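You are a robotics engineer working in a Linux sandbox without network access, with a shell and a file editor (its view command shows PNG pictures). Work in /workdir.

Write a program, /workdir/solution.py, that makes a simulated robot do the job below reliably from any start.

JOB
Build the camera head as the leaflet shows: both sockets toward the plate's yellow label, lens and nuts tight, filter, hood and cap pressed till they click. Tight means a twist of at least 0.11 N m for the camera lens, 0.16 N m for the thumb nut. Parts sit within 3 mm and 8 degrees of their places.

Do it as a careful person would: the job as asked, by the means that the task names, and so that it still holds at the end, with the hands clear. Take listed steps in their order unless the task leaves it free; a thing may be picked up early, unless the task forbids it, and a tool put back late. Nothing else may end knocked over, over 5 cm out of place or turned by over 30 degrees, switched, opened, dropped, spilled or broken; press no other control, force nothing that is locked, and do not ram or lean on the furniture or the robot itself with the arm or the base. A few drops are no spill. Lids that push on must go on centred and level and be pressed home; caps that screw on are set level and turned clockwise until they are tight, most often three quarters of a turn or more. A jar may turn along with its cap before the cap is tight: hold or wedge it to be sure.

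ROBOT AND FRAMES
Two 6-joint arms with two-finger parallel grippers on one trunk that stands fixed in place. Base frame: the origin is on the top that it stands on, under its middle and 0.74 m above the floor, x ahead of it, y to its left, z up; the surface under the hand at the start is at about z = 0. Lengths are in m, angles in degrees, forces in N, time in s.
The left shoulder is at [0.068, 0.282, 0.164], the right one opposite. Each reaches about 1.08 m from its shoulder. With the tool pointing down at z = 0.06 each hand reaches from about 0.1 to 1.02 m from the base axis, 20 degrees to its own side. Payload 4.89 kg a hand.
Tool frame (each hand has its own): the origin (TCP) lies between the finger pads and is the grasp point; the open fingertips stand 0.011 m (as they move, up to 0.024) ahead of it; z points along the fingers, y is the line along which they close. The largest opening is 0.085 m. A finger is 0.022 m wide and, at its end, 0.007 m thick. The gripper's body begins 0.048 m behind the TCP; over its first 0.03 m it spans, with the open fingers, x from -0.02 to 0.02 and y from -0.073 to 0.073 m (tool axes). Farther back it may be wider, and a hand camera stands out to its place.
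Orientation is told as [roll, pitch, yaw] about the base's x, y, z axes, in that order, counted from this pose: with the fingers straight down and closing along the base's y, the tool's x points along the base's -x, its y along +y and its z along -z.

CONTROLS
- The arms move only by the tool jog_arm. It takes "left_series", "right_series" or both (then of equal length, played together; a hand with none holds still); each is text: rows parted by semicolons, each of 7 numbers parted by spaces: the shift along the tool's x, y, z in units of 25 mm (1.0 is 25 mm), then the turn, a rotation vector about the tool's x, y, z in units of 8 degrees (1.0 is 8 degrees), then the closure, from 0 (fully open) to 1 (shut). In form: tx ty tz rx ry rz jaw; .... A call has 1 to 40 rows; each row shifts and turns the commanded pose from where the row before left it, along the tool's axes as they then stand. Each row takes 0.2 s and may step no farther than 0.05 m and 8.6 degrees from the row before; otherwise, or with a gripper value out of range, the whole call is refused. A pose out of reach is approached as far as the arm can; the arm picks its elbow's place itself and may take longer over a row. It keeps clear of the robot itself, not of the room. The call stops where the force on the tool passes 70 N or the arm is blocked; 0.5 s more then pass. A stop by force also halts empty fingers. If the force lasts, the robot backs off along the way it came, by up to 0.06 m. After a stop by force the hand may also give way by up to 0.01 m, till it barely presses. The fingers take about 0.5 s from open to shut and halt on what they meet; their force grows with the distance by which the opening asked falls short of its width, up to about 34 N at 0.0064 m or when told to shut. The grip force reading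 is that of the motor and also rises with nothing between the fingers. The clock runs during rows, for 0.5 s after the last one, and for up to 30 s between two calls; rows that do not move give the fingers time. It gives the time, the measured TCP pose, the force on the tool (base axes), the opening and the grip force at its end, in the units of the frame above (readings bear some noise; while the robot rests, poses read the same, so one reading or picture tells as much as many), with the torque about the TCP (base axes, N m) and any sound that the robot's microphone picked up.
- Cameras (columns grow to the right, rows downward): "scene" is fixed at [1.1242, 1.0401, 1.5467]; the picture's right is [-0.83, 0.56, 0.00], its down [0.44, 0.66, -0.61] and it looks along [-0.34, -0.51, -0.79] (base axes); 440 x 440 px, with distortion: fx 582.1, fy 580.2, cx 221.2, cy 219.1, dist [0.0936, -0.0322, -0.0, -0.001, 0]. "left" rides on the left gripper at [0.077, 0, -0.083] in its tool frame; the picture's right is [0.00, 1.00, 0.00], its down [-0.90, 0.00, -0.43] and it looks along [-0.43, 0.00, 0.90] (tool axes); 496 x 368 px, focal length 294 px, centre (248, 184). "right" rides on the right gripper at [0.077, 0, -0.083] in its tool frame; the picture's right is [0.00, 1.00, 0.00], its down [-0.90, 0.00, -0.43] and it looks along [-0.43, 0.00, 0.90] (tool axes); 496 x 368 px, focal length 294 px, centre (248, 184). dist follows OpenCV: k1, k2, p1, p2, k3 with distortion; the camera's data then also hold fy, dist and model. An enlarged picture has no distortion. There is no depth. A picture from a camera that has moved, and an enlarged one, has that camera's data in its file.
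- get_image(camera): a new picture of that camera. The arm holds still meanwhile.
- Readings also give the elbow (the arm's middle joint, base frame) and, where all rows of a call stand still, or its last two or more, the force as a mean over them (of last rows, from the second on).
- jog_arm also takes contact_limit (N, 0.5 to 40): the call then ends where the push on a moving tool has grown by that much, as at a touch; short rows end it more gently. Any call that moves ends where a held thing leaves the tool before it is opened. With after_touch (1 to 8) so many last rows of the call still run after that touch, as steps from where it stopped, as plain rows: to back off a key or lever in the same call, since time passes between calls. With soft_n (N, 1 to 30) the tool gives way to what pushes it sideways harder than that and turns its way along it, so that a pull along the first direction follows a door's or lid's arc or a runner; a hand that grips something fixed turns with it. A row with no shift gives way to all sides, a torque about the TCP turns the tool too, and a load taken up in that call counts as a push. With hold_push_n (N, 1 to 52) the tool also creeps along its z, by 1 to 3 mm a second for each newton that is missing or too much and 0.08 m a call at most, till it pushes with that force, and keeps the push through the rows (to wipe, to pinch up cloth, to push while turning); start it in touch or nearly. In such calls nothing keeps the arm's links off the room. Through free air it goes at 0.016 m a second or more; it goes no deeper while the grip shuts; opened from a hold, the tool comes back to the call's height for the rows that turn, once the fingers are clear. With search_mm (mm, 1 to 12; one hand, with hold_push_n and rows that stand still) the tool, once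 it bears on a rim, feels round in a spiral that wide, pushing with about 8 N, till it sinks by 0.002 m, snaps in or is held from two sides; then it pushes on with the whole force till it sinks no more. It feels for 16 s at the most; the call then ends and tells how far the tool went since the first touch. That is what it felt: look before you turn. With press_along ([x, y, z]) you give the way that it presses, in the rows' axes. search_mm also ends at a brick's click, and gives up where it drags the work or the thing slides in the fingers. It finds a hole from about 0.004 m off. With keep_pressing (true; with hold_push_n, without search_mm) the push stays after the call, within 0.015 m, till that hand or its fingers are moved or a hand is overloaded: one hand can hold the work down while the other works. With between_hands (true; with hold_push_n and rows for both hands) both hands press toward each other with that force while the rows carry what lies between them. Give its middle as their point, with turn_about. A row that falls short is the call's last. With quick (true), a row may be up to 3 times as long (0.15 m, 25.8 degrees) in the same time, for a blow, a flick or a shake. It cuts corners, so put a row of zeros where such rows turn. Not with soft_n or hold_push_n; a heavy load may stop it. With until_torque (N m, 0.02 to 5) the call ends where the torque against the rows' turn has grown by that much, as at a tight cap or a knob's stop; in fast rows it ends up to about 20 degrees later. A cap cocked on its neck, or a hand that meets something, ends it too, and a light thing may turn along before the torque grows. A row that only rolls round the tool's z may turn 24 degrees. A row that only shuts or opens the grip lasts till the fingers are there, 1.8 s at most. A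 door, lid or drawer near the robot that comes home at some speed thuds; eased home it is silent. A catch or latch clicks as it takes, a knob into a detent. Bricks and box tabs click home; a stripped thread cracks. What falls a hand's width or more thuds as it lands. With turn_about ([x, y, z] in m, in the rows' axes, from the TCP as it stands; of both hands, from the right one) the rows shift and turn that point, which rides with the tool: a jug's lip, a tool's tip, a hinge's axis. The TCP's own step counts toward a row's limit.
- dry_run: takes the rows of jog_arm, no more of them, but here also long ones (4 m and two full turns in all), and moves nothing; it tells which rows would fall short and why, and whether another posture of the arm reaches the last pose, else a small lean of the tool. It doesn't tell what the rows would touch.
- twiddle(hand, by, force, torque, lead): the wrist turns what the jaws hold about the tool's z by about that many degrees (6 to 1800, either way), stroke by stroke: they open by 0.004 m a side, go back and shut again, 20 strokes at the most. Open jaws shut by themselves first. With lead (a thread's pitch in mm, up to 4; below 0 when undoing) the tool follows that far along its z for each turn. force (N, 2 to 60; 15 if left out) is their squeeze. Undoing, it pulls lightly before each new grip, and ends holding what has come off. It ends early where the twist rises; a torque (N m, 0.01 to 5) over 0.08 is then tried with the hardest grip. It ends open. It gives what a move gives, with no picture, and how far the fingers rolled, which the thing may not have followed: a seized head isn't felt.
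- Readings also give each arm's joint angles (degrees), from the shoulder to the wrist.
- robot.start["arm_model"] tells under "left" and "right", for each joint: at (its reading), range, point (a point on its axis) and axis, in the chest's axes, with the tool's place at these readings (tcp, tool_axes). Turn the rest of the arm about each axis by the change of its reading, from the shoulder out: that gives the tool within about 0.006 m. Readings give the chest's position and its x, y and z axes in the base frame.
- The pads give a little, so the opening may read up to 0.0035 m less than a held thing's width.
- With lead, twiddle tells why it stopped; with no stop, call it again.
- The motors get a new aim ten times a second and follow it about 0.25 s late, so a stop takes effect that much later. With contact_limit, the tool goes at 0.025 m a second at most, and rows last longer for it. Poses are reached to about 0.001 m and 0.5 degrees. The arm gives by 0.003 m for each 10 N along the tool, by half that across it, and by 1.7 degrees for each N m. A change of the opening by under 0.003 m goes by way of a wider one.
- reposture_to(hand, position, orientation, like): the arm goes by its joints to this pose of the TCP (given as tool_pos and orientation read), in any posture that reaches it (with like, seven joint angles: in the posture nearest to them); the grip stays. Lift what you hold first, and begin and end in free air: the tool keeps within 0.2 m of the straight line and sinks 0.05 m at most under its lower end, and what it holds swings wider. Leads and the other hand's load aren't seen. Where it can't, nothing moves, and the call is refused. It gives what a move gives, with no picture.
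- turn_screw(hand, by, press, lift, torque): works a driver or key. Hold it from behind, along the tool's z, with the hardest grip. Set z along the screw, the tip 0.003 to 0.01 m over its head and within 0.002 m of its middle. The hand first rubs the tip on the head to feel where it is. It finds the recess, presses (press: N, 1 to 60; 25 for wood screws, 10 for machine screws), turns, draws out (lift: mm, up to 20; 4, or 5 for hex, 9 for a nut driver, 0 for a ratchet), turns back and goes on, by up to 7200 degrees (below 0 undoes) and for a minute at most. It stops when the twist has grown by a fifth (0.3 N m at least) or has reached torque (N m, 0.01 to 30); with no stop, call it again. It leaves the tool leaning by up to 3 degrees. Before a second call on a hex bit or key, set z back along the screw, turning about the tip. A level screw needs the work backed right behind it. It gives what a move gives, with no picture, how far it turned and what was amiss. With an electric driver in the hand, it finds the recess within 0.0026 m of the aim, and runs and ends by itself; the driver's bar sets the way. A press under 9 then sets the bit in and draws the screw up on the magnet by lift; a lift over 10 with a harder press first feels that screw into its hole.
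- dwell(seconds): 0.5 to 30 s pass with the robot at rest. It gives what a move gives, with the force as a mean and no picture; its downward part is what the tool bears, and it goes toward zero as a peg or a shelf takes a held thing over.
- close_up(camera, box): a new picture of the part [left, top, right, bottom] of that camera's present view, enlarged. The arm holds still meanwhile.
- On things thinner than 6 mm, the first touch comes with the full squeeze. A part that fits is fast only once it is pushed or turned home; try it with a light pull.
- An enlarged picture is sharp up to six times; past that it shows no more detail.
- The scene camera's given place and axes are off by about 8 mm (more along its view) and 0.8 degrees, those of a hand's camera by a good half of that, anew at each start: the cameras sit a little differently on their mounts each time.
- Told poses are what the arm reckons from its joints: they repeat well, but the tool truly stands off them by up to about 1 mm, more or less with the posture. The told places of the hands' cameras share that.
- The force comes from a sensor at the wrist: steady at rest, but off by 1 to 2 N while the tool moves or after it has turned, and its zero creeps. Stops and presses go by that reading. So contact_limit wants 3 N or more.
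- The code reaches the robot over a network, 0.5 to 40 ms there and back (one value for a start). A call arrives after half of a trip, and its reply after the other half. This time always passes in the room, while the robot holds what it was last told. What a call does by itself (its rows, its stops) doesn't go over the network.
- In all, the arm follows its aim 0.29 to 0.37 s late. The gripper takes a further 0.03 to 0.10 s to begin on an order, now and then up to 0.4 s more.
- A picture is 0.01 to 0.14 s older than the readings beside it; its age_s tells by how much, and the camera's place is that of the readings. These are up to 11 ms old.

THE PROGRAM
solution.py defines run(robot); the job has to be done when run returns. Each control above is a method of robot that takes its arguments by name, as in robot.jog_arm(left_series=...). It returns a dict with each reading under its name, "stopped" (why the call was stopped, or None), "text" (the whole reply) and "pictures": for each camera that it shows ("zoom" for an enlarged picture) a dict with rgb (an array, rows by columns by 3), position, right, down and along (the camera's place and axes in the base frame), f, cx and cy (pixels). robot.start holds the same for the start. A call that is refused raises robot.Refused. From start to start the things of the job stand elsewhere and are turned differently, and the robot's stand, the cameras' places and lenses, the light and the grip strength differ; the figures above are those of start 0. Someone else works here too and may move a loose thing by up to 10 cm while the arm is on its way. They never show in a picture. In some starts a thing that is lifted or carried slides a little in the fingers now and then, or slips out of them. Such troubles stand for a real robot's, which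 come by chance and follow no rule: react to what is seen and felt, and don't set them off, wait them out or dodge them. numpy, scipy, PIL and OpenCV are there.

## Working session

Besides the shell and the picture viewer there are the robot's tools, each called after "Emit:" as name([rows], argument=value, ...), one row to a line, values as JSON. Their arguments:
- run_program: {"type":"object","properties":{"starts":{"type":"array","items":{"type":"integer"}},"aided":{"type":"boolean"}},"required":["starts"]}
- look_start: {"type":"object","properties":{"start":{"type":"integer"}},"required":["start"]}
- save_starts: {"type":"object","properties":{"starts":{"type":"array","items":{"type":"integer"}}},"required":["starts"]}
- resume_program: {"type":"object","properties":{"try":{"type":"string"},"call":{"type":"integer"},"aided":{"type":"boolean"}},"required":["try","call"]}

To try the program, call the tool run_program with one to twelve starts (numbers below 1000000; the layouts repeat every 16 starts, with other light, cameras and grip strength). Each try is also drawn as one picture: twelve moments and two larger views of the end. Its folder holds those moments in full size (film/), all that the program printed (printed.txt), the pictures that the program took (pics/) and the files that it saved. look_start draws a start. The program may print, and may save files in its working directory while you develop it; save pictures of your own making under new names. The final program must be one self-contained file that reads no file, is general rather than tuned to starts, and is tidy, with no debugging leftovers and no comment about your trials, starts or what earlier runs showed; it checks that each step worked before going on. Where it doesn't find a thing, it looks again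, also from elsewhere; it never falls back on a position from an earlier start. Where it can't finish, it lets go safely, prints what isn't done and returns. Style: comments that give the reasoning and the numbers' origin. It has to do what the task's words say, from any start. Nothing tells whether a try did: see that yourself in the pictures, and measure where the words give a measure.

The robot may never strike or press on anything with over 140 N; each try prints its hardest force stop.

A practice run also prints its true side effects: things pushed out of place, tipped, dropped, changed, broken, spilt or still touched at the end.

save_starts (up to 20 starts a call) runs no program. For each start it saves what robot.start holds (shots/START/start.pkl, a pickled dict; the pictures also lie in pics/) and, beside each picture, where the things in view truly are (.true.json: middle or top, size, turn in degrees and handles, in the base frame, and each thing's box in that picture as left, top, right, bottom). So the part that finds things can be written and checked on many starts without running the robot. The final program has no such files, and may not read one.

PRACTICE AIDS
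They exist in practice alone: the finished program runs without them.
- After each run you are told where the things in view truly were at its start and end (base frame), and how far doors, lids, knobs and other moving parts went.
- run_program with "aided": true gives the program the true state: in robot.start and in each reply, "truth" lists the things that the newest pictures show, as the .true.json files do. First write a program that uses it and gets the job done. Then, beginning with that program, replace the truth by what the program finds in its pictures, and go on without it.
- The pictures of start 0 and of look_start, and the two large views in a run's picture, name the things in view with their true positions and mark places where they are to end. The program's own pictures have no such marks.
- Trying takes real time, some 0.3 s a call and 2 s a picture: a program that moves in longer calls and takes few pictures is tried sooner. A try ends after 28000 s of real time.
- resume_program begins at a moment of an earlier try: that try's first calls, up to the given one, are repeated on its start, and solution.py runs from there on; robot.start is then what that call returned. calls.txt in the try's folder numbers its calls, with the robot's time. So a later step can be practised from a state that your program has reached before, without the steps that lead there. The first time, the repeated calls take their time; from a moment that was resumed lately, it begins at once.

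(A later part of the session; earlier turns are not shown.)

```bash
cd /workdir && cat src/c_hand.py src/b_parts.py
```

```text
# ---------------------------------------------------------------- the hands

FINGERS_DOWN = np.diag([-1.0, 1.0, -1.0])
_LEAN = np.radians(25.5)                  # the hand camera's told place and axes in the tool frame
HAND_CAMERA = Pose([0.077, 0, -0.083], [[0, -np.cos(_LEAN), -np.sin(_LEAN)], [1, 0, 0],
                                        [0, -np.sin(_LEAN), np.cos(_LEAN)]])
# From the arm model: the last two axes cross behind the TCP. That point and the upper arm lie to the
# inner side of the arm's plane.
WRIST, ASIDE, WRIST_LINK, UPPER_ARM, FOREARM = np.array([0, 0, -0.242]), 0.135, 0.1, 0.425, 0.392
HOUSING = 0.07                            # how far the wrist joints' housings reach from their middles
WRIST_END = 172.0                         # degrees either way; the joint itself ends at 175
SHUT = 1.0


def tool(p, yaw=0.0):
    """A tool pose with the fingers straight down."""
    return Pose(p, spin(yaw) @ FINGERS_DOWN)


def tool_lean(pose):
    """The shortest turn (a rotation vector) from fingers straight down to the pose's direction."""
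    axis = np.cross(pose.R[:, 2], UP)
    return axis / (np.linalg.norm(axis) + 1e-12) * np.radians(180 - pose.tilt)


def tool_yaw(pose):
    return Pose(R=turn(-tool_lean(pose)) @ pose.R @ FINGERS_DOWN).yaw


def closure(opening):
    """The jaw value for an opening in mm."""
    return float(np.clip(1 - opening / 85, 0, 1))


def tip_ahead(opening):
    """How far (mm) the fingertips stand ahead of the TCP: each finger swings on a 57 mm link."""
    return np.sqrt(57.15 ** 2 - (opening / 2 - 5.4) ** 2) - 32.6


class Setback(Exception):
    """A step went wrong in a way that another try may mend."""


class Hand:
    def __init__(self, robot, side, readings):
        self.robot, self.side, self.readings = robot, side, readings
        self.sign = 1 if side == "left" else -1
        self.shoulder = np.add(readings["chest position"], readings["arm_model"][side]["point"][0])
        self.jaw = closure(self.opening)
        self.mount = Pose()
        self.offsets = []
        self.gains = np.ones(3)
        self.heard = ""
        self.overview = None        # a wide view of its half of the mat
        self.focal, self.size = 294.0, np.array([496, 368])
        self.aim = self.reading     # the commanded pose: rows start from it, not from the noisy reading

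    def read(self, name):
        return np.array(self.readings[f"{self.side}_{name}"], float)

    def call(self, control, **arguments):
        try:
            reply = getattr(self.robot, control)(**arguments)
        except self.robot.Refused as refusal:
            raise Setback(f"{control} was refused: {refusal}") from refusal
        self.readings.update(reply)
        self.heard += "".join(line for line in reply["text"].splitlines() if line.startswith("heard"))
        return reply

    @property
    def reading(self):
        R = Rotation.from_euler("xyz", self.read("orientation"), degrees=True).as_matrix()
        return Pose(self.read("tool_pos"), R @ FINGERS_DOWN)

    @property
    def offset(self):
        """The pictures place the tool up to 1 mm off the readings; all planning is done in their frame."""
        return np.median(self.offsets[-9:], 0) if self.offsets else np.zeros(3)

    @property
    def pose(self):
        return self.reading.shifted(self.offset)

    @property
    def opening(self):
        return float(self.read("opening")) / MM

    def azimuth(self, pose):
        """The heading of the arm's plane at a tool pose."""
        dx, dy, _ = pose(WRIST) - self.shoulder
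        return np.degrees(np.arctan2(dy, dx) + self.sign * np.arcsin(min(1, ASIDE / np.hypot(dx, dy))))

    def link(self, pose):
        """The direction of the link between the first two wrist joints; it shrinks toward a singular pose."""
        return np.cross(pose.R[:, 2], heading(self.azimuth(pose) + 90))

    def wrist(self, pose):
        """The last joint's angle at a pose, counter-clockwise from above."""
        x, y, _ = self.link(pose) @ pose.R
        return np.degrees(np.arctan2(-y, -x))

    def housings(self, pose):
        """The middles of the wrist joints' housings, from the tool to the forearm's end."""
        link = self.link(pose)
        bend = pose(WRIST) - WRIST_LINK * link / np.linalg.norm(link)
        return np.array([pose(WRIST), bend, bend + self.sign * ASIDE * heading(self.azimuth(pose) + 90)])

    def upper_arm(self, pose):
        """The upper arm's root and its direction."""
        azimuth, across = self.azimuth(pose), self.housings(pose)[2] - self.shoulder
        length = np.linalg.norm(across)
        rise = (np.arctan2(across[2], across @ heading(azimuth))
                + np.arccos(min(1, (UPPER_ARM ** 2 + length ** 2 - FOREARM ** 2) / (2 * UPPER_ARM * length))))
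        return (self.shoulder - self.sign * ASIDE * heading(azimuth + 90),
                np.cos(rise) * heading(azimuth) + np.sin(rise) * UP)

    def reaches(self, pose, wrist=WRIST_END - 5):
        """Whether the arm gets there clear of its limits, of singular poses and of the table."""
        housings = self.housings(pose)
        return (abs(self.wrist(pose)) < wrist and np.linalg.norm(self.link(pose)) > 0.45
                and 0.22 < np.linalg.norm(housings[2] - self.shoulder) < 0.79 and housings[:, 2].min() > HOUSING + 0.01)

    def rows(self, start, goal, step, jaw):
        """Rows along the straight line, turning the way that the wrist's range allows.

        Lean and yaw change each on its own, so that the wrist does not swing out on the way.
        """
        roll = tool_yaw(goal) - tool_yaw(start)
        needed = self.wrist(goal) + self.azimuth(goal) - self.wrist(start) - self.azimuth(start)
        roll += 360 * round((needed - roll) / 360)
        lean, level = tool_lean(start), tool(start.p, tool_yaw(start))
        tip = tool_lean(goal) - lean
        # The two turns' axes may be 30 degrees from square, which adds to a row's turn.
        degrees = np.hypot(roll, np.degrees(np.linalg.norm(tip))) + 0.25 * min(abs(roll), np.degrees(np.linalg.norm(tip)))
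        n = int(max(np.linalg.norm(goal.p - start.p) / step, degrees / 8)) + 1
        poses = [Pose(start.p + (goal.p - start.p) * t, turn(lean + tip * t) @ spin(roll * t) @ level.R)
                 for t in np.linspace(0, 1, n + 1)]
        steps = [a.inv() @ b for a, b in zip(poses, poses[1:])]
        return [[*(d.p / 0.025), *(Rotation.from_matrix(d.R).as_rotvec(degrees=True) / 8), jaw] for d in steps]

    def jog(self, rows, **options):
        """Plays rows; returns why they were stopped, or None."""
        for first in range(0, len(rows), 40):
            some = rows[first:first + 40]
            text = ";".join(" ".join(f"{v:.5f}" for v in row) for row in some)
            stopped = self.call("jog_arm", **{f"{self.side}_series": text}, **options)["stopped"]
            start, self.jaw = self.aim, some[-1][6]
            for row in some:
                self.aim = self.aim @ Pose(np.multiply(row[:3], 0.025), turn(np.radians(row[3:6]) * 8))
            if stopped and "contact_limit" in options:      # the aim stays on its line, as far as the tool got
                way = self.aim.p - start.p
                self.aim = self.aim.shifted(way * ((self.reading.p - self.aim.p) @ way) / (way @ way))
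            elif stopped:
                self.aim = self.reading
            if stopped:
                return stopped

    def mend_aim(self):
        """In free air the tool scatters by 0.2 mm round its aim, so each reading mends a part of the estimate."""
        miss = np.r_[self.reading.p - self.aim.p, Rotation.from_matrix(self.reading.R @ self.aim.R.T).as_rotvec()]
        self.aim = self.aim.nudged(miss * (0.3 if np.linalg.norm(miss[:3]) < 2 * MM else 1))

    def move(self, *goals, step=0.04, jaw=None, **options):
        """Goes through the goals in straight lines; the fingers go to `jaw` once the first goal is passed."""
        path, jaws = [self.aim.shifted(self.offset), *goals], [self.jaw] + [self.jaw if jaw is None else jaw] * len(goals)
        return self.jog([row for a, b, jaw in zip(path, goals, jaws) for row in self.rows(a, b, step, jaw)], **options)

    def still(self, n=1, jaw=None, **options):
        return self.jog([[0] * 6 + [self.jaw if jaw is None else jaw]] * n, **options)

    def look(self, at=None, size=None):
        """A picture from this hand; with `at`, enlarged to show about `size` (mm) round that point."""
        if at is None:
            picture = self.call("get_image", camera=self.side)["pictures"][self.side]
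            self.focal, self.size = picture["f"], np.array(picture["rgb"].shape[1::-1])
        else:
            d = (self.pose @ HAND_CAMERA @ self.mount).inv()(at)
            half = self.size / 2 / np.clip(self.size[1] * np.linalg.norm(d) / (self.focal * size * MM), 1.05, 6)
            middle = np.clip(self.size / 2 + self.focal * d[:2] / d[2], half, self.size - half)
            box = [int(round(v)) for v in (*(middle - half), *(middle + half))]
            picture = self.call("close_up", camera=self.side, box=box)["pictures"]["zoom"]
        gains = mat_balance(picture["rgb"])
        self.gains = self.gains if gains is None else gains
        view = View(picture, self.gains, self.mount)
        self.offsets.append((view.told @ HAND_CAMERA.inv()).p - self.read("tool_pos"))
        return view

    def look_at(self, part, pose, margin=22):
        return self.look(pose(UP * 0.6 * part.height * MM), 2 * part.radius + part.height / 2 + margin)


# ---------------------------------------------------------------- the parts
# Sizes are in mm, measured in the hand cameras' pictures and by touch. A part's frame has its
# origin in the middle of its foot and x toward its socket; the plate's x points at the label.

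STUDS = [63 * MM * heading(a) for a in (60, 180, 300)]
CUPS = [63 * MM * heading(a) for a in (120, 240)]
LUGS = [stud[:2] / MM for stud in STUDS]
WALL = 42.05 * MM         # where flat 22 mm pads centre on the wall (radii 33 and 53) of the two rings

LABEL = rectangle(53.1, 71.15, -27, 27, 14.1, YELLOW)
RIM = circle(79.9, 13, OFF_MAT, n=72)
NEST = np.vstack([rectangle(*box, 22, BRIGHT) for box in (
    (-27.5, -23.8, -22.5, 22.5), (-22.5, 22.5, 23.8, 27.5), (-22.5, 22.5, -27.5, -23.8),
    (23.8, 27.5, 8.9, 22.5), (23.8, 27.5, -22.5, -8.9))])


def lugs(radius, z, colour):
    return [circle(radius, z, colour, at=at, n=20) for at in LUGS]


@dataclass(eq=False)
class Part:
    name: str
    height: float
    radius: float         # of its footprint
    zones: list           # see search()
    edges: list
    solids: list          # the first is the one that the fingers take when the part lies askew
    wall: tuple = None    # radius, from, to and colour of a cylinder whose contour is fitted too
    marks: list = None    # see search_yaw(); only where its turn matters
    period: float = 360   # of its symmetry, in degrees
    stand: float = 0      # the height that it waits on
    width: float = 0      # between the fingers
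    tips: float = 0       # the fingertips' height over its foot when it is held
    entry: float = 0      # its foot's height where it first can meet its seat
    seat: float = 0       # its foot's height in the finished head
    torque: float = 0     # N m, if it is screwed on
    rim: float = None     # the opening at which the fingertips bear on its top, if it clicks on
    reversible: bool = False      # both ends are alike

    def outline(self, eye):
        return np.vstack(self.edges + ([flanks(*self.wall, eye)] if self.wall else []))

    @property
    def middle(self):
        return self.height / 2 * MM * UP

    @property
    def size(self):
        return np.hypot(2 * self.radius, self.height)

    @property
    def by_wall(self):
        """Too wide for the fingers, and so held by its wall."""
        return 2 * self.radius > 85


PLATE = Part(
    "plate", 14, 80, [(14, 68, 78, "-mat"), (14, 30, 50, "pale"), (14, 70, 78, "pale"), (0, 84, 92, "mat")],
    [LABEL, RIM],
    [Barrel(14, 131, 3, 0, "grey", at) for at in LUGS] + [Barrel(14, 32, 12, 8, "soot", cup[:2] / MM) for cup in CUPS]
    + [Block(14, 22, half, "white", at) for s in (-25.6, 25.6) for half, at in (((2, 23), (s, 0)), ((23, 2), (0, s)))]
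    + [Block(14, 14, (9, 27), "yellow", (62, 0)), Barrel(0, 14, 80, 79, "grey")],
    marks=[(62, y, 14, 6, "yellow") for y in (-21, -10, 0, 10, 21)])
CAMERA = Part(
    "camera", 48, 31, [(42, 19, 22, "blue"), (48, 14, 17, "-mat"), (48, 0, 12, "-blue"), (42, 32, 36, "-blue")],
    [rectangle(-21.4, 21.4, -21.4, 21.4, 41.8, BLUE), circle(17.45, 47.6, -BLUE), circle(13.7, 48, ANY)],
    [Block(0, 41.8, (21.6, 21.6), "navy"), Barrel(42, 48, 17.5, 13.7, "metal"), Barrel(42, 43, 13.7, 0, "-blue"),
     Block(7, 17, (7, 5), "metal", (29, 0))],
    # The socket's side shows no mat, and shows metal unless the blue housing hides it.
    marks=([(x, y, 42, 2.5, "blue") for x in (-18, 18) for y in (-18, 18)]
           + [(30, 0, 16, 3, "-mat"), (30, 0, 16, 3, "metal"), (30, 0, 16, 3, "metal")]),
    width=44, tips=22, entry=22, seat=14)
LENS = Part(
    "lens", 45, 18,
    [(45, 13.5, 17, "black"), (45, 0, 12, "-mat"), (45, 0, 12, "-red"), (45, 0, 12, "-black"), (42, 20, 24, "-black")],
    [circle(15.45, 44.2, DARK, FAR), circle(12.5, 45.2, BLUE), circle(17.6, 27.3, DARK, NEAR),
     circle(16.85, 22.5, BRIGHT, NEAR)],
    [Barrel(4, 40, 17.3, 0, "soot"), Barrel(22.5, 27.3, 17.4, 0, "pale"), Barrel(40, 44.5, 15.5, 12.5, "soot"),
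     Barrel(40, 45, 12.5, 0, "blue"), Barrel(0, 4, 12.5, 0, "pale")],
    width=36, tips=28, entry=62, seat=58, torque=0.11)
FILTER = Part(
    "filter", 16, 19.5, [(11, 17, 19, "red"), (16, 14, 16, "dark"), (16, 0, 12, "-mat"), (11, 21.5, 25, "-red")],
    [circle(19.4, 0, RED, NEAR), circle(16.6, 15, DARK, FAR), circle(16.85, 11.1, -RED, NEAR),
     circle(13.7, 15.6, RED, NEAR)],
    [Barrel(0, 11, 19.4, 16.5, "red"), Barrel(11, 16, 16.6, 13.7, "soot"), Barrel(9, 11, 16.5, 0, "-mat")],
    width=39, tips=2.5, entry=103, seat=98, rim=24)
LASER = Part(
    "laser", 46, 7.5, [(46, 0, 2.5, "red"), (46, 4.5, 7, "dark"), (46, 4.5, 9, "-red")],
    [circle(3.1, 46.1, RED, n=32), circle(7, 0.2, YELLOW, NEAR, n=32), circle(6.9, 45.6, DARK, FAR, n=32),
     circle(7.15, 34, -YELLOW, NEAR, n=32)],
    [Barrel(0, 34, 7, 0, "brass"), Barrel(34, 46, 7.2, 0, "soot")], wall=(7, 2, 32, YELLOW),
    width=15, tips=30, entry=32, seat=14)
TUBE = Part(
    "spacer", 83, 8, [(83, 0, 7.5, "black"), (83, 9.5, 13, "-black"), (0, 10, 16, "-black")],
    [circle(7.9, 82.7, ANY, FAR, n=32), circle(7.55, 82.8, BRIGHT, NEAR, n=32), circle(4.42, 83, DARK, n=32),
     circle(8, 0.1, ANY, NEAR, n=32)],
    [Barrel(0, 83, 8, 4.4, "soot")], wall=(8, 2, 60, ANY),
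    stand=8, width=16, tips=62, entry=131, seat=14, reversible=True)
RING = Part(
    "ring light", 18, 73, [(18, 37, 49, "white"), (18, 50.5, 53, "dark"), (18, 0, 25, "-white"), (18, 33, 35, "dark")],
    [circle(49.9, 18.3, BRIGHT, n=60), circle(35.7, 18.3, DARK), *lugs(4.6, 18.2, DARK), *lugs(9.5, 18, ANY),
     line((56, -11.75, 17.4), (73.3, -11.75, 17.4), ANY, 6), line((73.3, -11.75, 17.4), (73.3, 11.75, 17.4), ANY, 8),
     line((73.3, 11.75, 17.4), (56, 11.75, 17.4), ANY, 6)],
    [Barrel(0, 17, 53, 33, "soot"), Barrel(17, 18.3, 49.9, 35.7, "-dark"), Block(0, 17.4, (10.5, 11.75), "soot", (62.8, 0))]
    + [Barrel(0, 18, 9.5, 4.6, "soot", at) for at in LUGS],
    marks=[(*at, 18, 7, "black") for at in LUGS] + [(65, y, 17, 5, "black") for y in (-6, 6)],
    width=21, tips=11, entry=131, seat=97)
DIFFUSER = Part(
    "diffuser", 9, 73,
    [(9, 34, 52, "white"), (9, 0, 29, "mat"), (9, 55, 60, "-white"), (9, 49, 52, "white"), (9, 34, 36, "white"),
     (9, 55, 60, "-black")],
    [circle(52.9, 8.5, BRIGHT, n=60), circle(32.75, 8.3, DARK), *lugs(3.55, 8.4, DARK), *lugs(9.45, 9, BRIGHT)],
    [Barrel(0, 8.5, 53, 33, "pale")] + [Barrel(0, 9, 9.5, 3.55, "pale", at) for at in LUGS],
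    marks=[(*at, 9, 8, "white") for at in LUGS], period=120,
    width=21, tips=1.5, entry=131, seat=115)
NUT = Part(
    "nut", 14, 12.5, [(14, 4, 10, "-mat"), (14, 8, 11, "-mat"), (14, 15, 20, "mat")],
    [circle(11.55, 14, ANY), circle(3.75, 14, ANY, n=24)],
    [Barrel(4, 14, 12, 3.6, "odd"), Barrel(0, 4, 7.5, 3.6, "odd")],
    width=25, tips=2.5, entry=131, seat=124, torque=0.16)
HOOD = Part(
    "hood", 32, 21.5,
    [(32, 18, 21, "black"), (32, 0, 15, "dark"), (32, 0, 15, "-blue"), (32, 23, 27, "-black"), (32, 18, 21, "grey")],
    [circle(21.5, 31, DARK, FAR), circle(21.5, 0.2, ANY, NEAR), circle(17.5, 32, DARK), circle(21.5, 31, BRIGHT, NEAR)],
    [Barrel(0, 32, 21.5, 17.5, "soot")],
    width=43, tips=18, entry=114, seat=109.5, rim=32, reversible=True)
CAP = Part(
    "cap", 12, 25.5, [(12, 0, 23, "red"), (12, 0, 23, "-dark"), (12, 20, 24, "red"), (12, 27, 31, "-red")],
    [circle(25.45, 11, RED, FAR, n=60), circle(25.45, 0.1, RED, NEAR, n=60), circle(25.4, 11, BRIGHT, NEAR, n=60)],
    [Barrel(0, 11.3, 25.4, 22, "red"), Barrel(9, 11.4, 25.3, 0, "red")],
    width=51, tips=2, entry=142, seat=133.5, rim=24)

# The leaflet's steps: each part with its place on the plate.
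MIDDLE = np.zeros(3)
STEPS = ([(CAMERA, MIDDLE), (LENS, MIDDLE), (FILTER, MIDDLE)] + [(LASER, cup) for cup in CUPS]
         + [(TUBE, stud) for stud in STUDS] + [(RING, MIDDLE), (DIFFUSER, MIDDLE)]
         + [(NUT, stud) for stud in STUDS] + [(HOOD, MIDDLE), (CAP, MIDDLE)])


def settle(view, part, guess, half=3.0):
    """Fits an upright part within `half` mm of a guess, at the guess's height: (pose, share of its outline)."""
    poses = [guess.shifted([x * MM, y * MM, 0]) for x, y in grid(*[span(-half, half, 0.75)] * 2)]
    guess = poses[scan(view, part.outline, poses, 0.5).argmax()]
    spread = (2, 2, 0.1, 0.05, 0.05, 5 if part.marks else 0.01)
    return fit_pose([view], part.outline, guess, spread, (3, 1.5, 0.7, 0.5) if part.marks else (1, 0.5, 0.4))


def sight(view, part, near, half, yaw=None):
    """The best fit of a part that stands near a point: (pose, quality from 0 to 1)."""
    best = None, 0.0
    for score, place in search(view, part.zones, near, half, max(0.5, part.radius / 40) * MM)[:2]:
        turned = yaw if yaw is not None else search_yaw(view, part.marks, place, part.period) if part.marks else 0
        pose, share = settle(view, part, upright(place, turned))
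        best = max(best, (pose, np.sqrt(score * share)), key=lambda found: found[1])
    return best


def shows_socket(view, camera):
    """Whether the camera's polished socket shows over the plain plate, by its streaks of light and dark."""
    light = view.sample("light", camera(grid([31], span(-7, 7, 0.5), [12]) * MM))
    return np.ptp(light) > 0.7 * light.mean()
```

```bash
cd /workdir && cat src/e_grip.py src/d_cal.py src/e2_leaflet.py dev/dbg.py; cat dev/x16.py; ls runs
```

```text
# ---------------------------------------------------------------- gripping

GAP = 8.0                 # mm more than a part's width: several times the error of sight and arm


def grips(part):
    """The tool poses, in the part's frame, that can hold it."""
    height = (part.tips + tip_ahead(part.width)) * MM * UP
    if part.by_wall:      # between the lugs, but not on the socket
        return [tool(WALL * heading(a) + height, a + side)
                for a in ((120, 240) if part is RING else (0, 120, 240)) for side in (90, -90)]
    return [tool(height, yaw) for yaw in range(0, 360, 90 if part.marks else 10)]


@cache
def hull(opening):
    """Points that fill the gripper and the room between its fingers, in the tool frame."""
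    tip, half = tip_ahead(opening), opening / 2
    # As the other hand's camera shows them: extent along x, half width, extent along z, and the points' spacing.
    boxes = ((-11, 11, half + 7, tip - 6, tip, 5),                        # pads
             (-11, 11, half + 13.5, tip - 40, tip - 6, 7),                # fingers
             (-15, 15, half + 35, tip - 55, tip - 41, 8),                 # knuckles
             (-18, 18, 50 + 0.6 * half, tip - 70, tip - 55, 9),
             (-20, 20, 63 + 0.3 * half, tip - 102, tip - 70, 11),         # links
             (-38, 38, 38, -200, -100, 20),                               # body
             (-55, 99, 17, -125, -80, 15))                                # camera and plug
    return MM * np.vstack([grid(fill(x0, x1, step), fill(-y, y, step), fill(z0, z1, step))
                           for x0, x1, y, z0, z1, step in boxes])


def crowding(gap):
    """A cost that grows as gaps fall under 12 mm."""
    return (np.maximum(0, 12 - gap) ** 2).sum() / 12


def grips_askew(part, pose):
    """Grips across a part that lies at `pose`, from all sides: (tool's axes in its frame, swing, TCPs, overlaps).

    The swing is the angle (degrees) about the pads from the upright grip. The overlap is the length
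    (mm) of the line of contact that lies 2.5 mm inside the pads.
    """
    main, tip = part.solids[0], tip_ahead(part.width)
    if part.by_wall:      # a leaning grip takes the wall with the pads' lower corners
        for grip in grips(part):
            for aside, swing in grid((-20, 0, 20), (0, 20, -20, 35, -35, 50, -50)):
                R, wall = spin(aside) @ grip.R @ turn([0, np.radians(swing), 0]), spin(aside) @ grip(tip * MM * UP)
                yield R, swing, (wall - R @ [-11 * np.sign(swing), 0, tip] * MM)[None], np.array([8 if swing else 12])
        return
    level = np.degrees(np.arctan2(pose.R[2, 1], pose.R[2, 0]))      # at this yaw the fingers close level
    # A point on the part's axis, and where it lies between the pads.
    heights, depths, across = grid(np.linspace(main.z0, main.z1, 7), (1, 1.7, 2.5, 3.5, 5, 7, 9, 12, 16), (-7, 0, 7)).T
    contact = np.arange(main.z0 + 0.5, main.z1)[:, None] * UP
    for yaw, swing in grid(span(0, 270, 90) if part.marks else level + span(0, 345, 15), span(-180, 175, 5)):
        R = tool(MIDDLE, yaw).R @ turn([0, np.radians(swing), 0])
        _, sideways, down = (pose.R @ R)[2]
        if down < -0.4 and abs(sideways) < 0.55:
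            places = np.outer(heights, UP) - np.outer(tip - depths, R[:, 2]) - np.outer(across, R[:, 0])
            x, _, z = np.moveaxis((contact - places[:, None]) @ R, 2, 0)
            yield R, swing, places * MM, ((np.abs(x) < 9) & (z < tip - 2.5) & (z > tip - 30)).sum(1)


def regrips(part, pose):
    """Ways to take a part that lies askew and set it down nearer to upright: [(merit, grip, rest)], best first.

    `grip` is the tool's pose in the part's frame, `rest` the part's pose on the mat. The table lets the
    tool lean by some 110 degrees in all, so a part that is upside down goes onto its side first.
    """
    points, fingers, ways = cloud(part, 3)[0], hull(part.width + GAP), []
    for R, swing, places, overlaps in grips_askew(part, pose):
        taking = pose.R @ R
        over_table = (pose(places)[:, 2] + (fingers @ taking[2]).min()) / MM
        for quarters in (0,) if part.by_wall else (0, 1, -1, 2):
            lean = wrap(swing + 90 * quarters)
            if abs(lean) > 80:
                continue
            setting = FINGERS_DOWN @ turn([0, np.radians(lean), 0])
            rest = Pose(-UP * (points @ (setting @ R.T)[2]).min(), setting @ R.T)
            if part is CAMERA and rest(part.middle)[2] > 0.03:      # it would stand on its socket
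                continue
            over_mat = (rest(places)[:, 2] + (fingers @ setting[2]).min()) / MM
            # Progress counts most, then a full grip and room under the fingers, then a small lean.
            merit = (-100 * (quarters % 2 if part.reversible else abs(quarters)) + np.minimum(overlaps, 12)
                     + 2 * np.minimum(over_table, 3) + 2 * np.minimum(over_mat, 3)
                     - ((180 - Pose(R=taking).tilt) ** 2 + lean ** 2) / 900
                     - np.linalg.norm(places - part.middle, axis=1) / MM / 30)
            merit[(overlaps < 4) | (np.minimum(over_table, over_mat) < 1.2)] = -np.inf
            # Along the whole part: the best grip and the one that stays highest over what lies round it.
            for group in np.array_split(np.arange(len(places)), min(7, len(places))):
                group = group[merit[group] > -np.inf]
                if len(group):
                    chosen = {group[merit[group].argmax()], group[over_table[group].argmax()]}
                    ways += [(merit[i], Pose(places[i], R), rest) for i in chosen]
    return sorted(ways, key=lambda way: -way[0])


def in_the_way(part, grip):
    """Whether some of the part would meet the palm, or a finger before the pads close."""
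    x, y, z = grip.inv()(cloud(part, 3)[0]).T / MM
    fingers = (np.abs(x) < 14) & (np.abs(y) > part.width / 2 + 1) & (z < tip_ahead(part.width) + 3)
    return not part.by_wall and (fingers | (np.abs(x) < 25) & (z < -42)).any()


def shoves(part, pose):
    """Ways to push a part along the table with the shut fingertips: (direction, the tool's pose behind it)."""
    points, middle = pose(cloud(part, 3)[0]), pose(part.middle)
    height = max(3 * MM, min(middle[2] - 4 * MM, points[:, 2].min() + 0.016))       # low, lest it tip over
    for bearing, yaw, lean in grid(span(0, 345, 15), (0, 90, 180, 270), (0, 25)):
        ahead, left = heading(bearing), heading(bearing + 90)
        R = turn(-left * np.radians(lean)) @ tool(MIDDLE, bearing + yaw).R
        fingers = hull(0) @ R.T
        fingers = fingers[fingers[:, 2] < fingers[:, 2].min() + points[:, 2].max() - height + 3 * MM]
        lane = points[np.abs((points - middle) @ left) < (fingers @ left).max() + 2 * MM]
        back = ((lane - middle) @ ahead).min() - (fingers @ ahead).max() - 2 * MM
        yield ahead, Pose(middle * [1, 1, 0] + back * ahead + (height - fingers[:, 2].min()) * UP, R)


def slid(part, held, x):
    """A held part's pose in the tool frame after a shift x[:3] and a turn x[3:] about the pads."""
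    if part.by_wall:      # a curved wall that slides along the pads turns the ring about its own axis
        held, x = held @ upright(MIDDLE, np.degrees(x[0] / WALL)), np.r_[0, x[1:]]
    pads = Pose([0, 0, 0.018])
    return pads @ Pose().nudged(x) @ pads.inv() @ held


def measure_hold(hand, part, held):
    """Looks how a part lies in the fingers now: its pose in the tool frame, or None if it does not show.

    One view tells little along its own line, so a slide is believed only if it fits clearly better.
    """
    view = hand.look_at(part, hand.pose @ held, 24)
    frame = view.told @ HAND_CAMERA.inv()

    def fit(start, spread):
        spread = np.r_[np.multiply(spread[:3], MM), np.radians(spread[3:])]
        x, share = fit_edges([view], part.outline, lambda x, _: (frame @ slid(part, held, start + x), view.camera),
                             spread, (1.2, 0.7, 0.4))
        return share, start + x

    same = fit(np.zeros(6), (0.3, 0.3, 0.3, 0.2, 0.3, 0.2))
    # The pads leave it free to shift in their plane and to swing about their normal.
    swings = span(-12, 12, 1.5 if part.by_wall or part is TUBE else 4)
    starts = [np.array([x * MM, 0, z * MM, 0, np.radians(swing), 0])
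              for x, swing, z in grid(span(-9, 9, 1.5), swings, span(-7.5, 12, 1.5))]
    scores = scan(view, part.outline, [frame @ slid(part, held, start) for start in starts], 0.7)
    moved = max((fit(starts[i], (3, 0.4, 3, 0.5, 4, 0.3)) for i in np.argsort(-scores)[:5]), key=lambda f: f[0])
    share, x = moved if moved[0] > same[0] + 0.12 else same
    log("hold", part.name, "same", same[0], same[1] / [MM, MM, MM, .01745, .01745, .01745], "moved", moved[0], moved[1] / [MM, MM, MM, .01745, .01745, .01745])
    return slid(part, held, x) if share > 0.3 else None


# ---------------------------------------------------------------- the hand cameras' true places

def vantage(x, y, z):
    """The tool pose that puts the hand camera at a point, with the fingers tipped out of the way below it."""
    R = turn([0, np.radians(16), 0]) @ FINGERS_DOWN
    return Pose(np.array([x, y, z]) - R @ HAND_CAMERA.p, R)


def calibrate(hand, plate):
    """Fits the camera's mount and the plate together to four views of the empty plate.

    Turning the wrist between the views tells an error of the mount from one of the plate's place.
    Returns the plate's pose, or None if the views do not agree on it.
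    """
    outline = np.vstack([LABEL, RIM, NEST])
    views, poses = [], []
    for yaw, x, y, z in ((0, 0, 70, 200), (-100, 10, 0, 180), (80, 10, 0, 180), (0, 10, -40, 180)):
        yaw, y = yaw * hand.sign, y * hand.sign
        hand.move(tool(plate.p * [1, 1, 0] + spin(yaw) @ [x, y, z] * MM, yaw))
        view = hand.look_at(PLATE, plate, 18)
        guess, _ = sight(view, PLATE, plate.p * [1, 1, 0], 0.03)
        if guess is None:
            return None
        pose, _ = fit_pose([view], PLATE.outline, guess, (5, 5, 8, 1, 1, 3), (5, 3, 1.5))
        pose, _ = fit_pose([view], lambda eye: outline, pose, (5, 5, 8, 1, 1, 3), (1.5, 1, 0.7))
        views.append(view)
        poses.append(pose)
    start = upright(poses[0].p * [1, 1, 0], poses[0].yaw)
    corners = np.array([0.07 * heading(a) + 0.014 * UP for a in range(0, 360, 90)])
    # The mount is off by some 6 mm and 0.6 degrees; the plate lies flat on the table.
    spread = np.array([6 * MM] * 3 + [np.radians(0.6)] * 3 + [0.02, 0.02, 0.7 * MM, 0.002, 0.002, 0.05])

    def mismatch(x):
        mount = Pose().nudged(x[:6])
        errors = [((view.told @ mount @ view.camera.inv() @ pose)(corners) - start.nudged(x[6:])(corners)).ravel()
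                  for view, pose in zip(views, poses)]
        return np.concatenate(errors + [0.5 * MM * x / spread]) / MM

    rough = least_squares(mismatch, np.zeros(12), x_scale=spread).x
    mount, start = Pose().nudged(rough[:6]), start.nudged(rough[6:])
    x, share = fit_edges(views, lambda eye: outline,
                         lambda x, view: (start.nudged(x[6:]), view.told @ mount.nudged(x[:6])), spread, (2, 1, 0.7))
    log("calibrate", hand.side, mount.nudged(x[:6]), start.nudged(x[6:]), share)
    if share < 0.75:
        return None
    hand.mount, plate = mount.nudged(x[:6]), start.nudged(x[6:])
    return upright(plate.p * [1, 1, 0], plate.yaw)


# ---------------------------------------------------------------- the leaflet
# An A3 sheet that leans back by 30 degrees on a loose stand between the shoulders. Its frame has its
# origin in the middle of the sheet's foot and x toward the mat; sizes in mm.

HALF_SHEET, SHEET_BACK, SHEET_TOP = 210.0, 150.0, 257.0
SHEET_FACE = np.array([0.866, 0, 0.5])
SHEET = np.vstack([line((0, -HALF_SHEET, 1), (0, HALF_SHEET, 1), BRIGHT, 24, SHEET_FACE),
                   line((0, HALF_SHEET, 1), (-SHEET_BACK / 2, HALF_SHEET, SHEET_TOP / 2), BRIGHT, 12, SHEET_FACE),
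                   line((-SHEET_BACK / 2, -HALF_SHEET, SHEET_TOP / 2), (0, -HALF_SHEET, 1), BRIGHT, 12, SHEET_FACE)])


def sight_leaflet(view):
    """The leaflet's pose, sought over all the room behind the parts, and the share of its outline that shows."""
    turns = [spin(yaw) for yaw in span(-24, 24, 3)]
    poses = [Pose(place, R) for place in grid(span(0.2, 0.42, 0.01), span(-0.2, 0.35, 0.012), [0]) for R in turns]
    guess = poses[scan(view, lambda eye: SHEET, poses, 6).argmax()]
    return fit_pose([view], lambda eye: SHEET, guess, (10, 10, 0.1, 0.01, 0.01, 3), (12, 6, 4))


def leaflet_distance(leaflet, points):
    """How far (mm) points are in front of the sheet, beside it or over it."""
    points = leaflet.inv()(points) / MM
    return np.max([points @ SHEET_FACE, np.abs(points[:, 1]) - HALF_SHEET, points[:, 2] - SHEET_TOP], axis=0)


def nudge(leaflet, hand, pose):
    """How far (mm) the upper arm would shift the leaflet's middle with the tool at this pose; below 0 if clear.

    The arm's root swings forward as it turns outward, and the stand then pivots about its far end.
    """
    root, way = hand.upper_arm(pose)
    along = span(0, 300, 10)
    radius = np.where(along < 70, 60, 47)
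    arm = root - hand.shoulder + np.outer(along * MM, way)
    passed = fill(0, max(1, hand.sign * hand.azimuth(pose)), 6)      # on its way out it sweeps all smaller headings
    x, y, z = np.moveaxis(leaflet.inv()(hand.shoulder + np.array([arm @ spin(hand.sign * a) for a in passed])), 2, 0) / MM
    # Its near corner runs on a circle; the housing at the arm's root reaches 35 mm farther inward than a ball.
    outside = np.hypot(x, np.abs(y) + HALF_SHEET) - np.hypot(SHEET_BACK, 2 * HALF_SHEET) - np.where(along < 70, 35, 5)
    beside = np.hypot(np.maximum(0, outside), np.maximum(0, z - SHEET_TOP))
    push = np.where(beside < radius, x + SHEET_BACK + np.sqrt(np.maximum(0, radius ** 2 - beside ** 2)), -100)
    shift = (push * HALF_SHEET / (HALF_SHEET + np.minimum(np.abs(y), HALF_SHEET))).max()
    # A flat upper arm bears down on the top edge; the stand then jams instead of sliding.
    return shift * (5 if shift > 0 and way[2] < np.sin(np.radians(48)) and way[0] > 0 else 1)


def _f(a):
    if isinstance(a, Pose):
        return f"<{(a.p/MM).round(1).tolist()} r{Rotation.from_matrix(a.R).as_rotvec(degrees=True).round(1).tolist()}>"
    if isinstance(a, np.ndarray): return str(a.round(2).tolist())
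    if isinstance(a, (float, np.floating)): return f"{a:.2f}"
    if isinstance(a, (list, tuple)): return "(" + " ".join(_f(b) for b in a) + ")"
    return str(a)
_state = {"n": 0, "t": 0}
def _w(*a):
    with open("log.txt", "a") as f: print(*a, file=f)
def log(*a): _w(f"[{_state['n']} {_state['t']}]", *[_f(b) for b in a])
_call = Hand.call
def call(self, control, **arguments):
    r = _call(self, control, **arguments)
    _state["n"] += 1; _state["t"] = r.get("t", _state["t"])
    if "truth" in r: _state["truth"] = r["truth"]
    extra = [l for l in r["text"].split("\n") if l.startswith(("heard", "stopped", "fingers", "row", "note", "fell"))]
    if control not in ("get_image", "close_up"):
        opt = {k: v for k, v in arguments.items() if not k.endswith("series")}
        p = self.pose
        _w(f"    ({_state['n']} {r['t']}) {self.side[0]} {control[:3]}{opt if opt else ''} p={_f((p.p/MM).round(1))} o={_f(self.read('orientation'))} F={_f(self.read('ft_force'))} w={self.opening:.1f}", " | ".join(e[:110] for e in extra), r["text"].replace("\n"," ")[:0] if control!="twiddle" else "T="+_f(self.read("torque")))
    return r
Hand.call = call


def run(robot):
    readings = dict(robot.start)
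    readings.setdefault("arm_model", {"right": {"point": [[0.06, -0.42, 0]]}})
    readings.setdefault("chest position", [0, 0, 0.164])
    h = Hand(robot, "right", readings)
    h.jaw = SHUT

    def tell(what):
        r = robot.get_image(camera="scene")
        T = r["truth"]
        T = T["things"] if isinstance(T, dict) else T
        if isinstance(T, dict): T = sum(T.values(), [])
        Z = {t["name"]: (round(t["centre"][2] / MM), t.get("tilt")) for t in T}
        print(what, h.heard, round(h.pose.p[2] / MM, 1), h.read("ft_force")[2], *[Z.get(n) for n in ("camera lens", "lens filter", "lens hood", "lens cap")])
        h.heard = ""
        return Z
    h.still(jaw=closure(59))
    home = tool([0.4802, 0.1099, 0.158], tool_yaw(h.pose))
    h.move(home, step=0.002)
    h.still(2, jaw=SHUT)
    tell("start")
    for lift in (3, 4, 5, 6, 8, 11, 15):
        h.move(home.shifted(lift * MM * UP), step=0.002)
        Z = tell(f"lift {lift}")
        if Z["camera lens"][0] > 82:
            h.move(home, step=0.002)
            break
        h.move(home.shifted(-5 * MM * UP), step=0.002, contact_limit=8)
        tell("  pushed")
    h.still(jaw=closure(59))
    h.move(home.shifted(0.04 * UP), step=0.01)
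    tell("end")
002_start1
003_start0
004_start14
005_start14
006_start14
007_start14
008_start14
009_start14
010_start14
011_start14
012_start0
012_start12
012_start3
012_start5
012_start6
012_start9
013_start5
014_start0
014_start12
014_start6
014_start9
015_start2
015_start5
016_start5
017_start5
018_start5
019_start0
019_start2
020_start0
020_start3
020_start6
020_start9
021_start3
022_start101
022_start102
022_start103
022_start104
022_start105
022_start106
022_start107
022_start108
022_start109
022_start110
022_start111
022_start112
023_start201
023_start202
023_start203
023_start204
023_start205
023_start206
023_start207
023_start208
024_start203
025_start301
025_start302
025_start303
025_start304
026_start305
026_start306
026_start307
026_start308
026_start309
026_start310
026_start311
026_start312
027_start1
027_start13
027_start14
027_start6
028_start0
028_start14
029_start400
029_start406
029_start413
029_start414
030_start405
030_start411
030_start413
030_start414
031_start411
032_start411
033_start414
034_start411
```

```bash
cd /workdir && grep -n "pop" runs/*/log.txt | cut -c1-260; echo; grep -n -B16 -A10 "pop" runs/030_start411/log.txt | cut -c1-260; echo; grep -n -B16 -A10 "pop" runs/025_start301/log.txt | cut -c1-260
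```

```text
runs/025_start301/log.txt:511:    (450 1225.5) r jog{'contact_limit': 25} p=[445.8, 103.1, 168.3] o=[-0.1, -0.3, 111.5] F=[-0.9, -1.0, 15.1] w=24.1 heard: snap, pop 
runs/025_start301/log.txt:512:[450 1225.5] press 25 [0.66, 0.1, -1.38] heard: snap, pop
runs/030_start411/log.txt:579:    (512 1259.9) r jog{'contact_limit': 9} p=[480.1, 110.2, 156.7] o=[-0.1, -0.1, 81.6] F=[0.4, 1.3, 1.5] w=50.8 heard: pop, snap | stopped in row 5 (right hand): the force on the tool changed by as much as was asked; the commande
runs/030_start411/log.txt:580:[512 1259.9] pressed 134.12 heard: pop, snap
runs/034_start411/log.txt:17:    (17 1288.8) r jog{'contact_limit': 8} p=[480.6, 109.7, 157.5] o=[0.2, 0.3, 81.6] F=[0.4, 0.1, 0.7] w=50.8 heard: pop | stopped in row 10 (right hand): the force on the tool changed by as much as was asked; the commanded pose no

563-[499 1241.3] sitting hood [-0.04, 0.01, -0.48] -0.00 0.72
564-[499 1241.3] fetch cap <[594.9, -142.3, 0.0] r[0.0, -0.0, -0.0]> yaw 30.00 merit -1.93 clear 94.90
565-    (500 1244.7) r jog p=[594.5, -143.1, 82.8] o=[0.1, -0.1, 30.2] F=[0.2, 0.9, -1.9] w=59.2  
566-[501 1244.7] sight <[594.1, -142.9, -0.1] r[-0.0, 0.0, -0.0]> 0.91
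567-    (502 1245.7) r jog p=[594.6, -143.4, 45.0] o=[0.1, -0.1, 29.7] F=[-0.4, 0.4, -1.3] w=59.2  
568-    (503 1247.6) r jog{'contact_limit': 5.0} p=[594.1, -143.5, 22.7] o=[0.1, -0.1, 29.7] F=[0.7, 0.3, -0.3] w=59.2  
569-    (504 1249.3) r jog p=[594.1, -143.5, 22.6] o=[0.1, -0.1, 29.7] F=[0.7, 0.4, -0.5] w=50.8  
570-[505 1249.3] gripped <[594.3, -142.6, -0.1] r[0.0, -0.0, 0.0]> 0.83
571-[505 1249.3] insert cap <[479.4, 110.4, 133.5] r[0.0, 0.0, 52.2]> yaw 81.85 merit -0.13 clear 12.08
572-    (506 1253.7) r jog p=[480.1, 109.8, 184.8] o=[0.3, -0.3, 81.7] F=[0.8, -0.7, 1.9] w=50.8  
573-[507 1253.7] watch <[478.9, 111.6, 0.0] r[-0.0, -0.0, -38.4]> 0.34
574-    (508 1254.5) r jog p=[480.1, 109.6, 182.4] o=[-0.1, 0.0, 81.6] F=[0.7, -0.6, 1.8] w=50.8  
575-[509 1254.5] hold cap same 0.70 [-0.14, 0.04, -0.08, -0.03, -0.16, 0.0] moved 0.71 [-0.33, 0.01, 0.17, -0.17, -0.49, -0.0]
576-    (510 1256.1) r jog p=[480.0, 109.7, 169.6] o=[-0.1, 0.0, 81.6] F=[0.1, -0.5, 1.4] w=50.8  
577-    (511 1258.1) r jog{'contact_limit': 5.0} p=[480.4, 109.8, 161.5] o=[-0.1, 0.0, 81.6] F=[-0.2, -0.7, 0.1] w=50.8 stopped in row 7 (right hand): the force on the tool changed by as much as was asked; the commanded pose now l 
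578-[511 1258.1] lower 138.92
579:    (512 1259.9) r jog{'contact_limit': 9} p=[480.1, 110.2, 156.7] o=[-0.1, -0.1, 81.6] F=[0.4, 1.3, 1.5] w=50.8 heard: pop, snap | stopped in row 5 (right hand): the force on the tool changed by as much as was asked; the commanded pose now l 
580:[512 1259.9] pressed 134.12 heard: pop, snap
581-    (513 1260.9) r jog p=[480.9, 109.4, 156.8] o=[-0.1, -0.1, 81.6] F=[0.1, 0.8, 0.2] w=59.2  
582-    (514 1262.1) r jog p=[481.0, 109.7, 199.6] o=[-0.1, -0.1, 81.6] F=[0.2, 0.2, -0.3] w=59.2  
583-    (515 1263.9) r jog p=[527.1, 73.6, 219.6] o=[0.1, -0.2, 52.2] F=[0.1, 1.9, -0.9] w=85.2  
584-[516 1263.9] plate <[479.5, 110.3, -0.0] r[0.0, -0.0, -37.9]> 0.52
585-[517 1263.9] sitting cap [0.09, -0.15, 0.83] 0.00 0.86
586-    (518 1268.8) r jog p=[300.5, -249.6, 600.2] o=[0.1, 0.2, 54.8] F=[0.6, 1.3, -0.4] w=85.2  

495-[437 1206.6] insert cap <[445.1, 103.0, 133.5] r[0.0, 0.0, 51.2]> yaw 111.17 merit -0.17 clear 11.56
496-    (438 1210.5) r jog p=[444.4, 102.0, 185.6] o=[-0.1, 0.1, 111.1] F=[-0.8, 1.5, -1.4] w=49.9  
497-[439 1210.5] watch <[444.8, 103.2, 0.0] r[-0.0, -0.0, -9.6]> 0.73
498-    (440 1211.4) r jog p=[444.5, 102.0, 183.3] o=[-0.1, 0.1, 111.0] F=[-1.5, 0.5, -0.5] w=49.9  
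499-[441 1211.4] hold cap same 0.70 [0.1, 0.13, 0.11, -0.03, -0.03, 0.0] moved 0.53 [-0.92, -0.13, 2.09, 0.1, -3.38, 0.0]
500-    (442 1213.0) r jog p=[444.9, 102.7, 169.8] o=[0.3, -0.2, 111.5] F=[-1.2, 1.5, -0.7] w=49.9  
501-    (443 1215.0) r jog{'contact_limit': 5.0} p=[445.1, 102.6, 157.7] o=[0.2, -0.3, 111.5] F=[0.3, 0.4, 1.9] w=49.9  
502-[443 1215.0] lower 134.54
503-    (444 1216.2) r jog{'contact_limit': 9} p=[445.2, 102.9, 157.3] o=[0.0, -0.3, 111.5] F=[-0.8, 1.1, 10.4] w=49.9  
504-[444 1216.2] pressed 134.14 
505-    (445 1218.1) r jog p=[445.1, 103.0, 157.6] o=[0.0, -0.3, 111.5] F=[-0.2, -0.1, -0.5] w=59.2  
506-    (446 1219.2) r jog p=[445.9, 102.1, 189.5] o=[0.0, -0.3, 111.5] F=[0.1, 0.4, -0.6] w=59.2  
507-    (447 1220.4) r jog p=[445.9, 102.1, 189.4] o=[0.0, -0.3, 111.5] F=[0.0, 0.2, -0.6] w=24.4  
508-    (448 1221.6) r jog p=[445.9, 102.3, 177.5] o=[0.0, -0.3, 111.5] F=[0.5, 0.2, 0.1] w=24.4  
509-    (449 1223.7) r jog{'contact_limit': 12} p=[446.0, 102.5, 169.6] o=[-0.1, -0.3, 111.5] F=[-1.1, -0.8, 10.3] w=24.4  
510-[449 1223.7] press 12 [0.86, -0.5, -0.08] 
511:    (450 1225.5) r jog{'contact_limit': 25} p=[445.8, 103.1, 168.3] o=[-0.1, -0.3, 111.5] F=[-0.9, -1.0, 15.1] w=24.1 heard: snap, pop 
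512:[450 1225.5] press 25 [0.66, 0.1, -1.38] heard: snap, pop
513-    (451 1227.1) r jog p=[445.8, 102.9, 199.9] o=[-0.1, -0.3, 111.5] F=[-0.3, -0.9, -0.3] w=24.1  
514-    (452 1229.0) r jog p=[504.8, 93.3, 219.8] o=[0.0, -0.2, 81.4] F=[0.4, -1.1, 0.3] w=84.7  
515-[453 1229.0] plate <[445.4, 103.0, -0.0] r[0.0, -0.0, -8.8]> 0.49
516-[454 1229.0] sitting cap [0.69, 0.89, -0.17] 0.00 0.75
517-    (455 1232.7) r jog p=[542.6, -230.0, 397.9] o=[0.1, 16.0, 0.4] F=[3.8, -3.7, 2.2] w=84.7  
```

```bash
cd /workdir && cat runs/034_start411/printed.txt | head -40; cat dev/x13.py dev/x14.py dev/x15.py | head -150; ls runs/034_start411 runs/030_start411
```

```text
start  158.0 1.2 (81, 0) (106, 1) (126, 1) (140, 1)
lift 3  160.4 -0.4 (81, 0) (109, 1) (128, 1) (142, 1)
  pushed  157.8 0.5 (81, 0) (106, 1) (125, 1) (140, 1)
lift 4  161.4 -0.4 (81, 0) (110, 1) (129, 1) (143, 1)
  pushed  157.8 1.0 (81, 0) (106, 1) (126, 1) (140, 1)
lift 5  162.9 -1.0 (81, 0) (111, 1) (130, 1) (145, 1)
  pushed  157.8 1.3 (81, 0) (106, 1) (126, 1) (140, 1)
lift 6  164.0 0.4 (81, 0) (113, 1) (132, 1) (146, 1)
  pushed  157.8 1.1 (81, 0) (106, 1) (126, 1) (140, 1)
lift 8  165.4 -0.2 (81, 0) (114, 1) (133, 1) (147, 1)
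  pushed  157.8 0.6 (81, 0) (106, 1) (126, 1) (140, 1)
lift 11  169.1 -1.1 (81, 0) (118, 1) (137, 1) (151, 1)
  pushed  157.9 1.3 (81, 0) (106, 1) (126, 1) (140, 1)
lift 15  172.8 -0.1 (81, 0) (122, 1) (141, 1) (155, 1)
  pushed heard: pop 157.5 0.7 (81, 0) (106, 0) (125, 1) (140, 1)
end  198.0 -0.3 (81, 0) (106, 0) (125, 0) (139, 0)


def run(robot):
    import pickle
    readings = dict(robot.start)
    readings.setdefault("arm_model", {"right": {"point": [[0.06, -0.42, 0]]}})
    readings.setdefault("chest position", [0, 0, 0.164])
    h = Hand(robot, "right", readings)

    def tell(what):
        r = robot.get_image(camera="scene")
        T = r["truth"]
        T = T["things"] if isinstance(T, dict) else T
        if isinstance(T, dict): T = sum(T.values(), [])
        print(what, h.heard, h.pose.p.round(4), h.read("ft_force"), [(t["name"][-6:], t["centre"][2], t.get("tilt")) for t in T if t["name"] in ("lens filter", "lens hood", "lens cap", "camera lens")])
        h.heard = ""
        return T
    T = tell("start")
    print([t for t in T if t["name"] == "lens filter"])
    h.still(jaw=closure(59))
    tell("open")
    c = np.array([t for t in T if t["name"] == "lens cap"][0]["centre"])
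    pose = tool([c[0], c[1], (133.5 + 12 + tip_ahead(24)) * MM], tool_yaw(h.pose))
    h.move(pose.shifted(0.02 * UP), step=0.02)
    h.still(jaw=closure(24))
    tell("over")
    for force in (6, 12, 25, 38):
        h.move(pose.shifted(0.006 * UP), step=0.006)
        h.move(pose.shifted(-(1 + 0.3 * force) * MM * UP), step=0.002, contact_limit=force)
        tell(f"press {force}")
    h.move(pose.shifted(0.03 * UP), step=0.006)
    tell("end")


def run(robot):
    readings = dict(robot.start)
    readings.setdefault("arm_model", {"right": {"point": [[0.06, -0.42, 0]]}})
    readings.setdefault("chest position", [0, 0, 0.164])
    h = Hand(robot, "right", readings)

    def tell(what):
        r = robot.get_image(camera="scene")
        T = r["truth"]
        T = T["things"] if isinstance(T, dict) else T
        if isinstance(T, dict): T = sum(T.values(), [])
        print(what, repr(h.heard), [l for l in r["text"].splitlines() if "heard" in l], round(h.pose.p[2] / MM, 1), h.read("ft_force"), [(t["name"][-4:], round(t["centre"][2] / MM), t.get("tilt")) for t in T if t["name"] in ("head plate", "lens filter", "lens hood", "lens cap")])
        h.heard = ""
        return T
    T = tell("start")
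    hold = h.pose
    c = np.array([t for t in T if t["name"] == "lens cap"][0]["centre"])
    pose = tool([c[0], c[1], (133.5 + 12 + tip_ahead(24)) * MM], tool_yaw(h.pose))

    def press():
        h.still(jaw=closure(59))
        h.move(pose.shifted(0.02 * UP), step=0.02)
        h.still(jaw=closure(24))
        h.move(pose.shifted(0.004 * UP), step=0.006)
        tell("over")
        for z in (2, 1.2, 0.6, 0, -1, -3):
            h.move(pose.shifted(z * MM * UP), step=0.002)
            tell(f"at {z}")
        h.move(pose.shifted(0.02 * UP), step=0.006)
        tell("lifted")

    def pull():
        h.still(jaw=closure(59))
        at = tool([c[0], c[1], hold.p[2]], tool_yaw(hold))
        h.move(at, step=0.006)
        h.still(2, jaw=SHUT)
        tell("gripped")
        for z in (1, 2, 3, 4):
            h.move(at.shifted(z * MM * UP), step=0.002)
            tell(f"pull {z}")
        h.move(at.shifted(1 * MM * UP), step=0.002)
        h.still(jaw=closure(59))
        tell("let go")
    press()
    pull()
    press()


def run(robot):
    readings = dict(robot.start)
    readings.setdefault("arm_model", {"right": {"point": [[0.06, -0.42, 0]]}})
    readings.setdefault("chest position", [0, 0, 0.164])
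    h = Hand(robot, "right", readings)
    h.jaw = SHUT

    def tell(what):
        r = robot.get_image(camera="scene")
        T = r["truth"]
        T = T["things"] if isinstance(T, dict) else T
        if isinstance(T, dict): T = sum(T.values(), [])
        print(what, h.heard, round(h.pose.p[2] / MM, 1), h.read("ft_force")[2], [(round(t["centre"][2] / MM), t.get("tilt")) for t in T if t["name"] in ("camera lens", "lens filter")])
        h.heard = ""
    tell("start")
    home = h.pose
    for z in (1, 2, 3, 4, 5, 6, 4, 2.5, 1.5, .5, -.5, -2, -3.5, -1, 1, 2, 3, 4, 6, 14, 6, 3, 1, -1, -3, 0, 2, 4):
        h.move(home.shifted(z * MM * UP), step=0.002)
        tell(f"z {z}")
runs/030_start411:
calls.txt
film
film.png
log.txt
pics
printed.txt
solution.py

runs/034_start411:
calls.txt
film
film.png
log.txt
pics
printed.txt
solution.py
```

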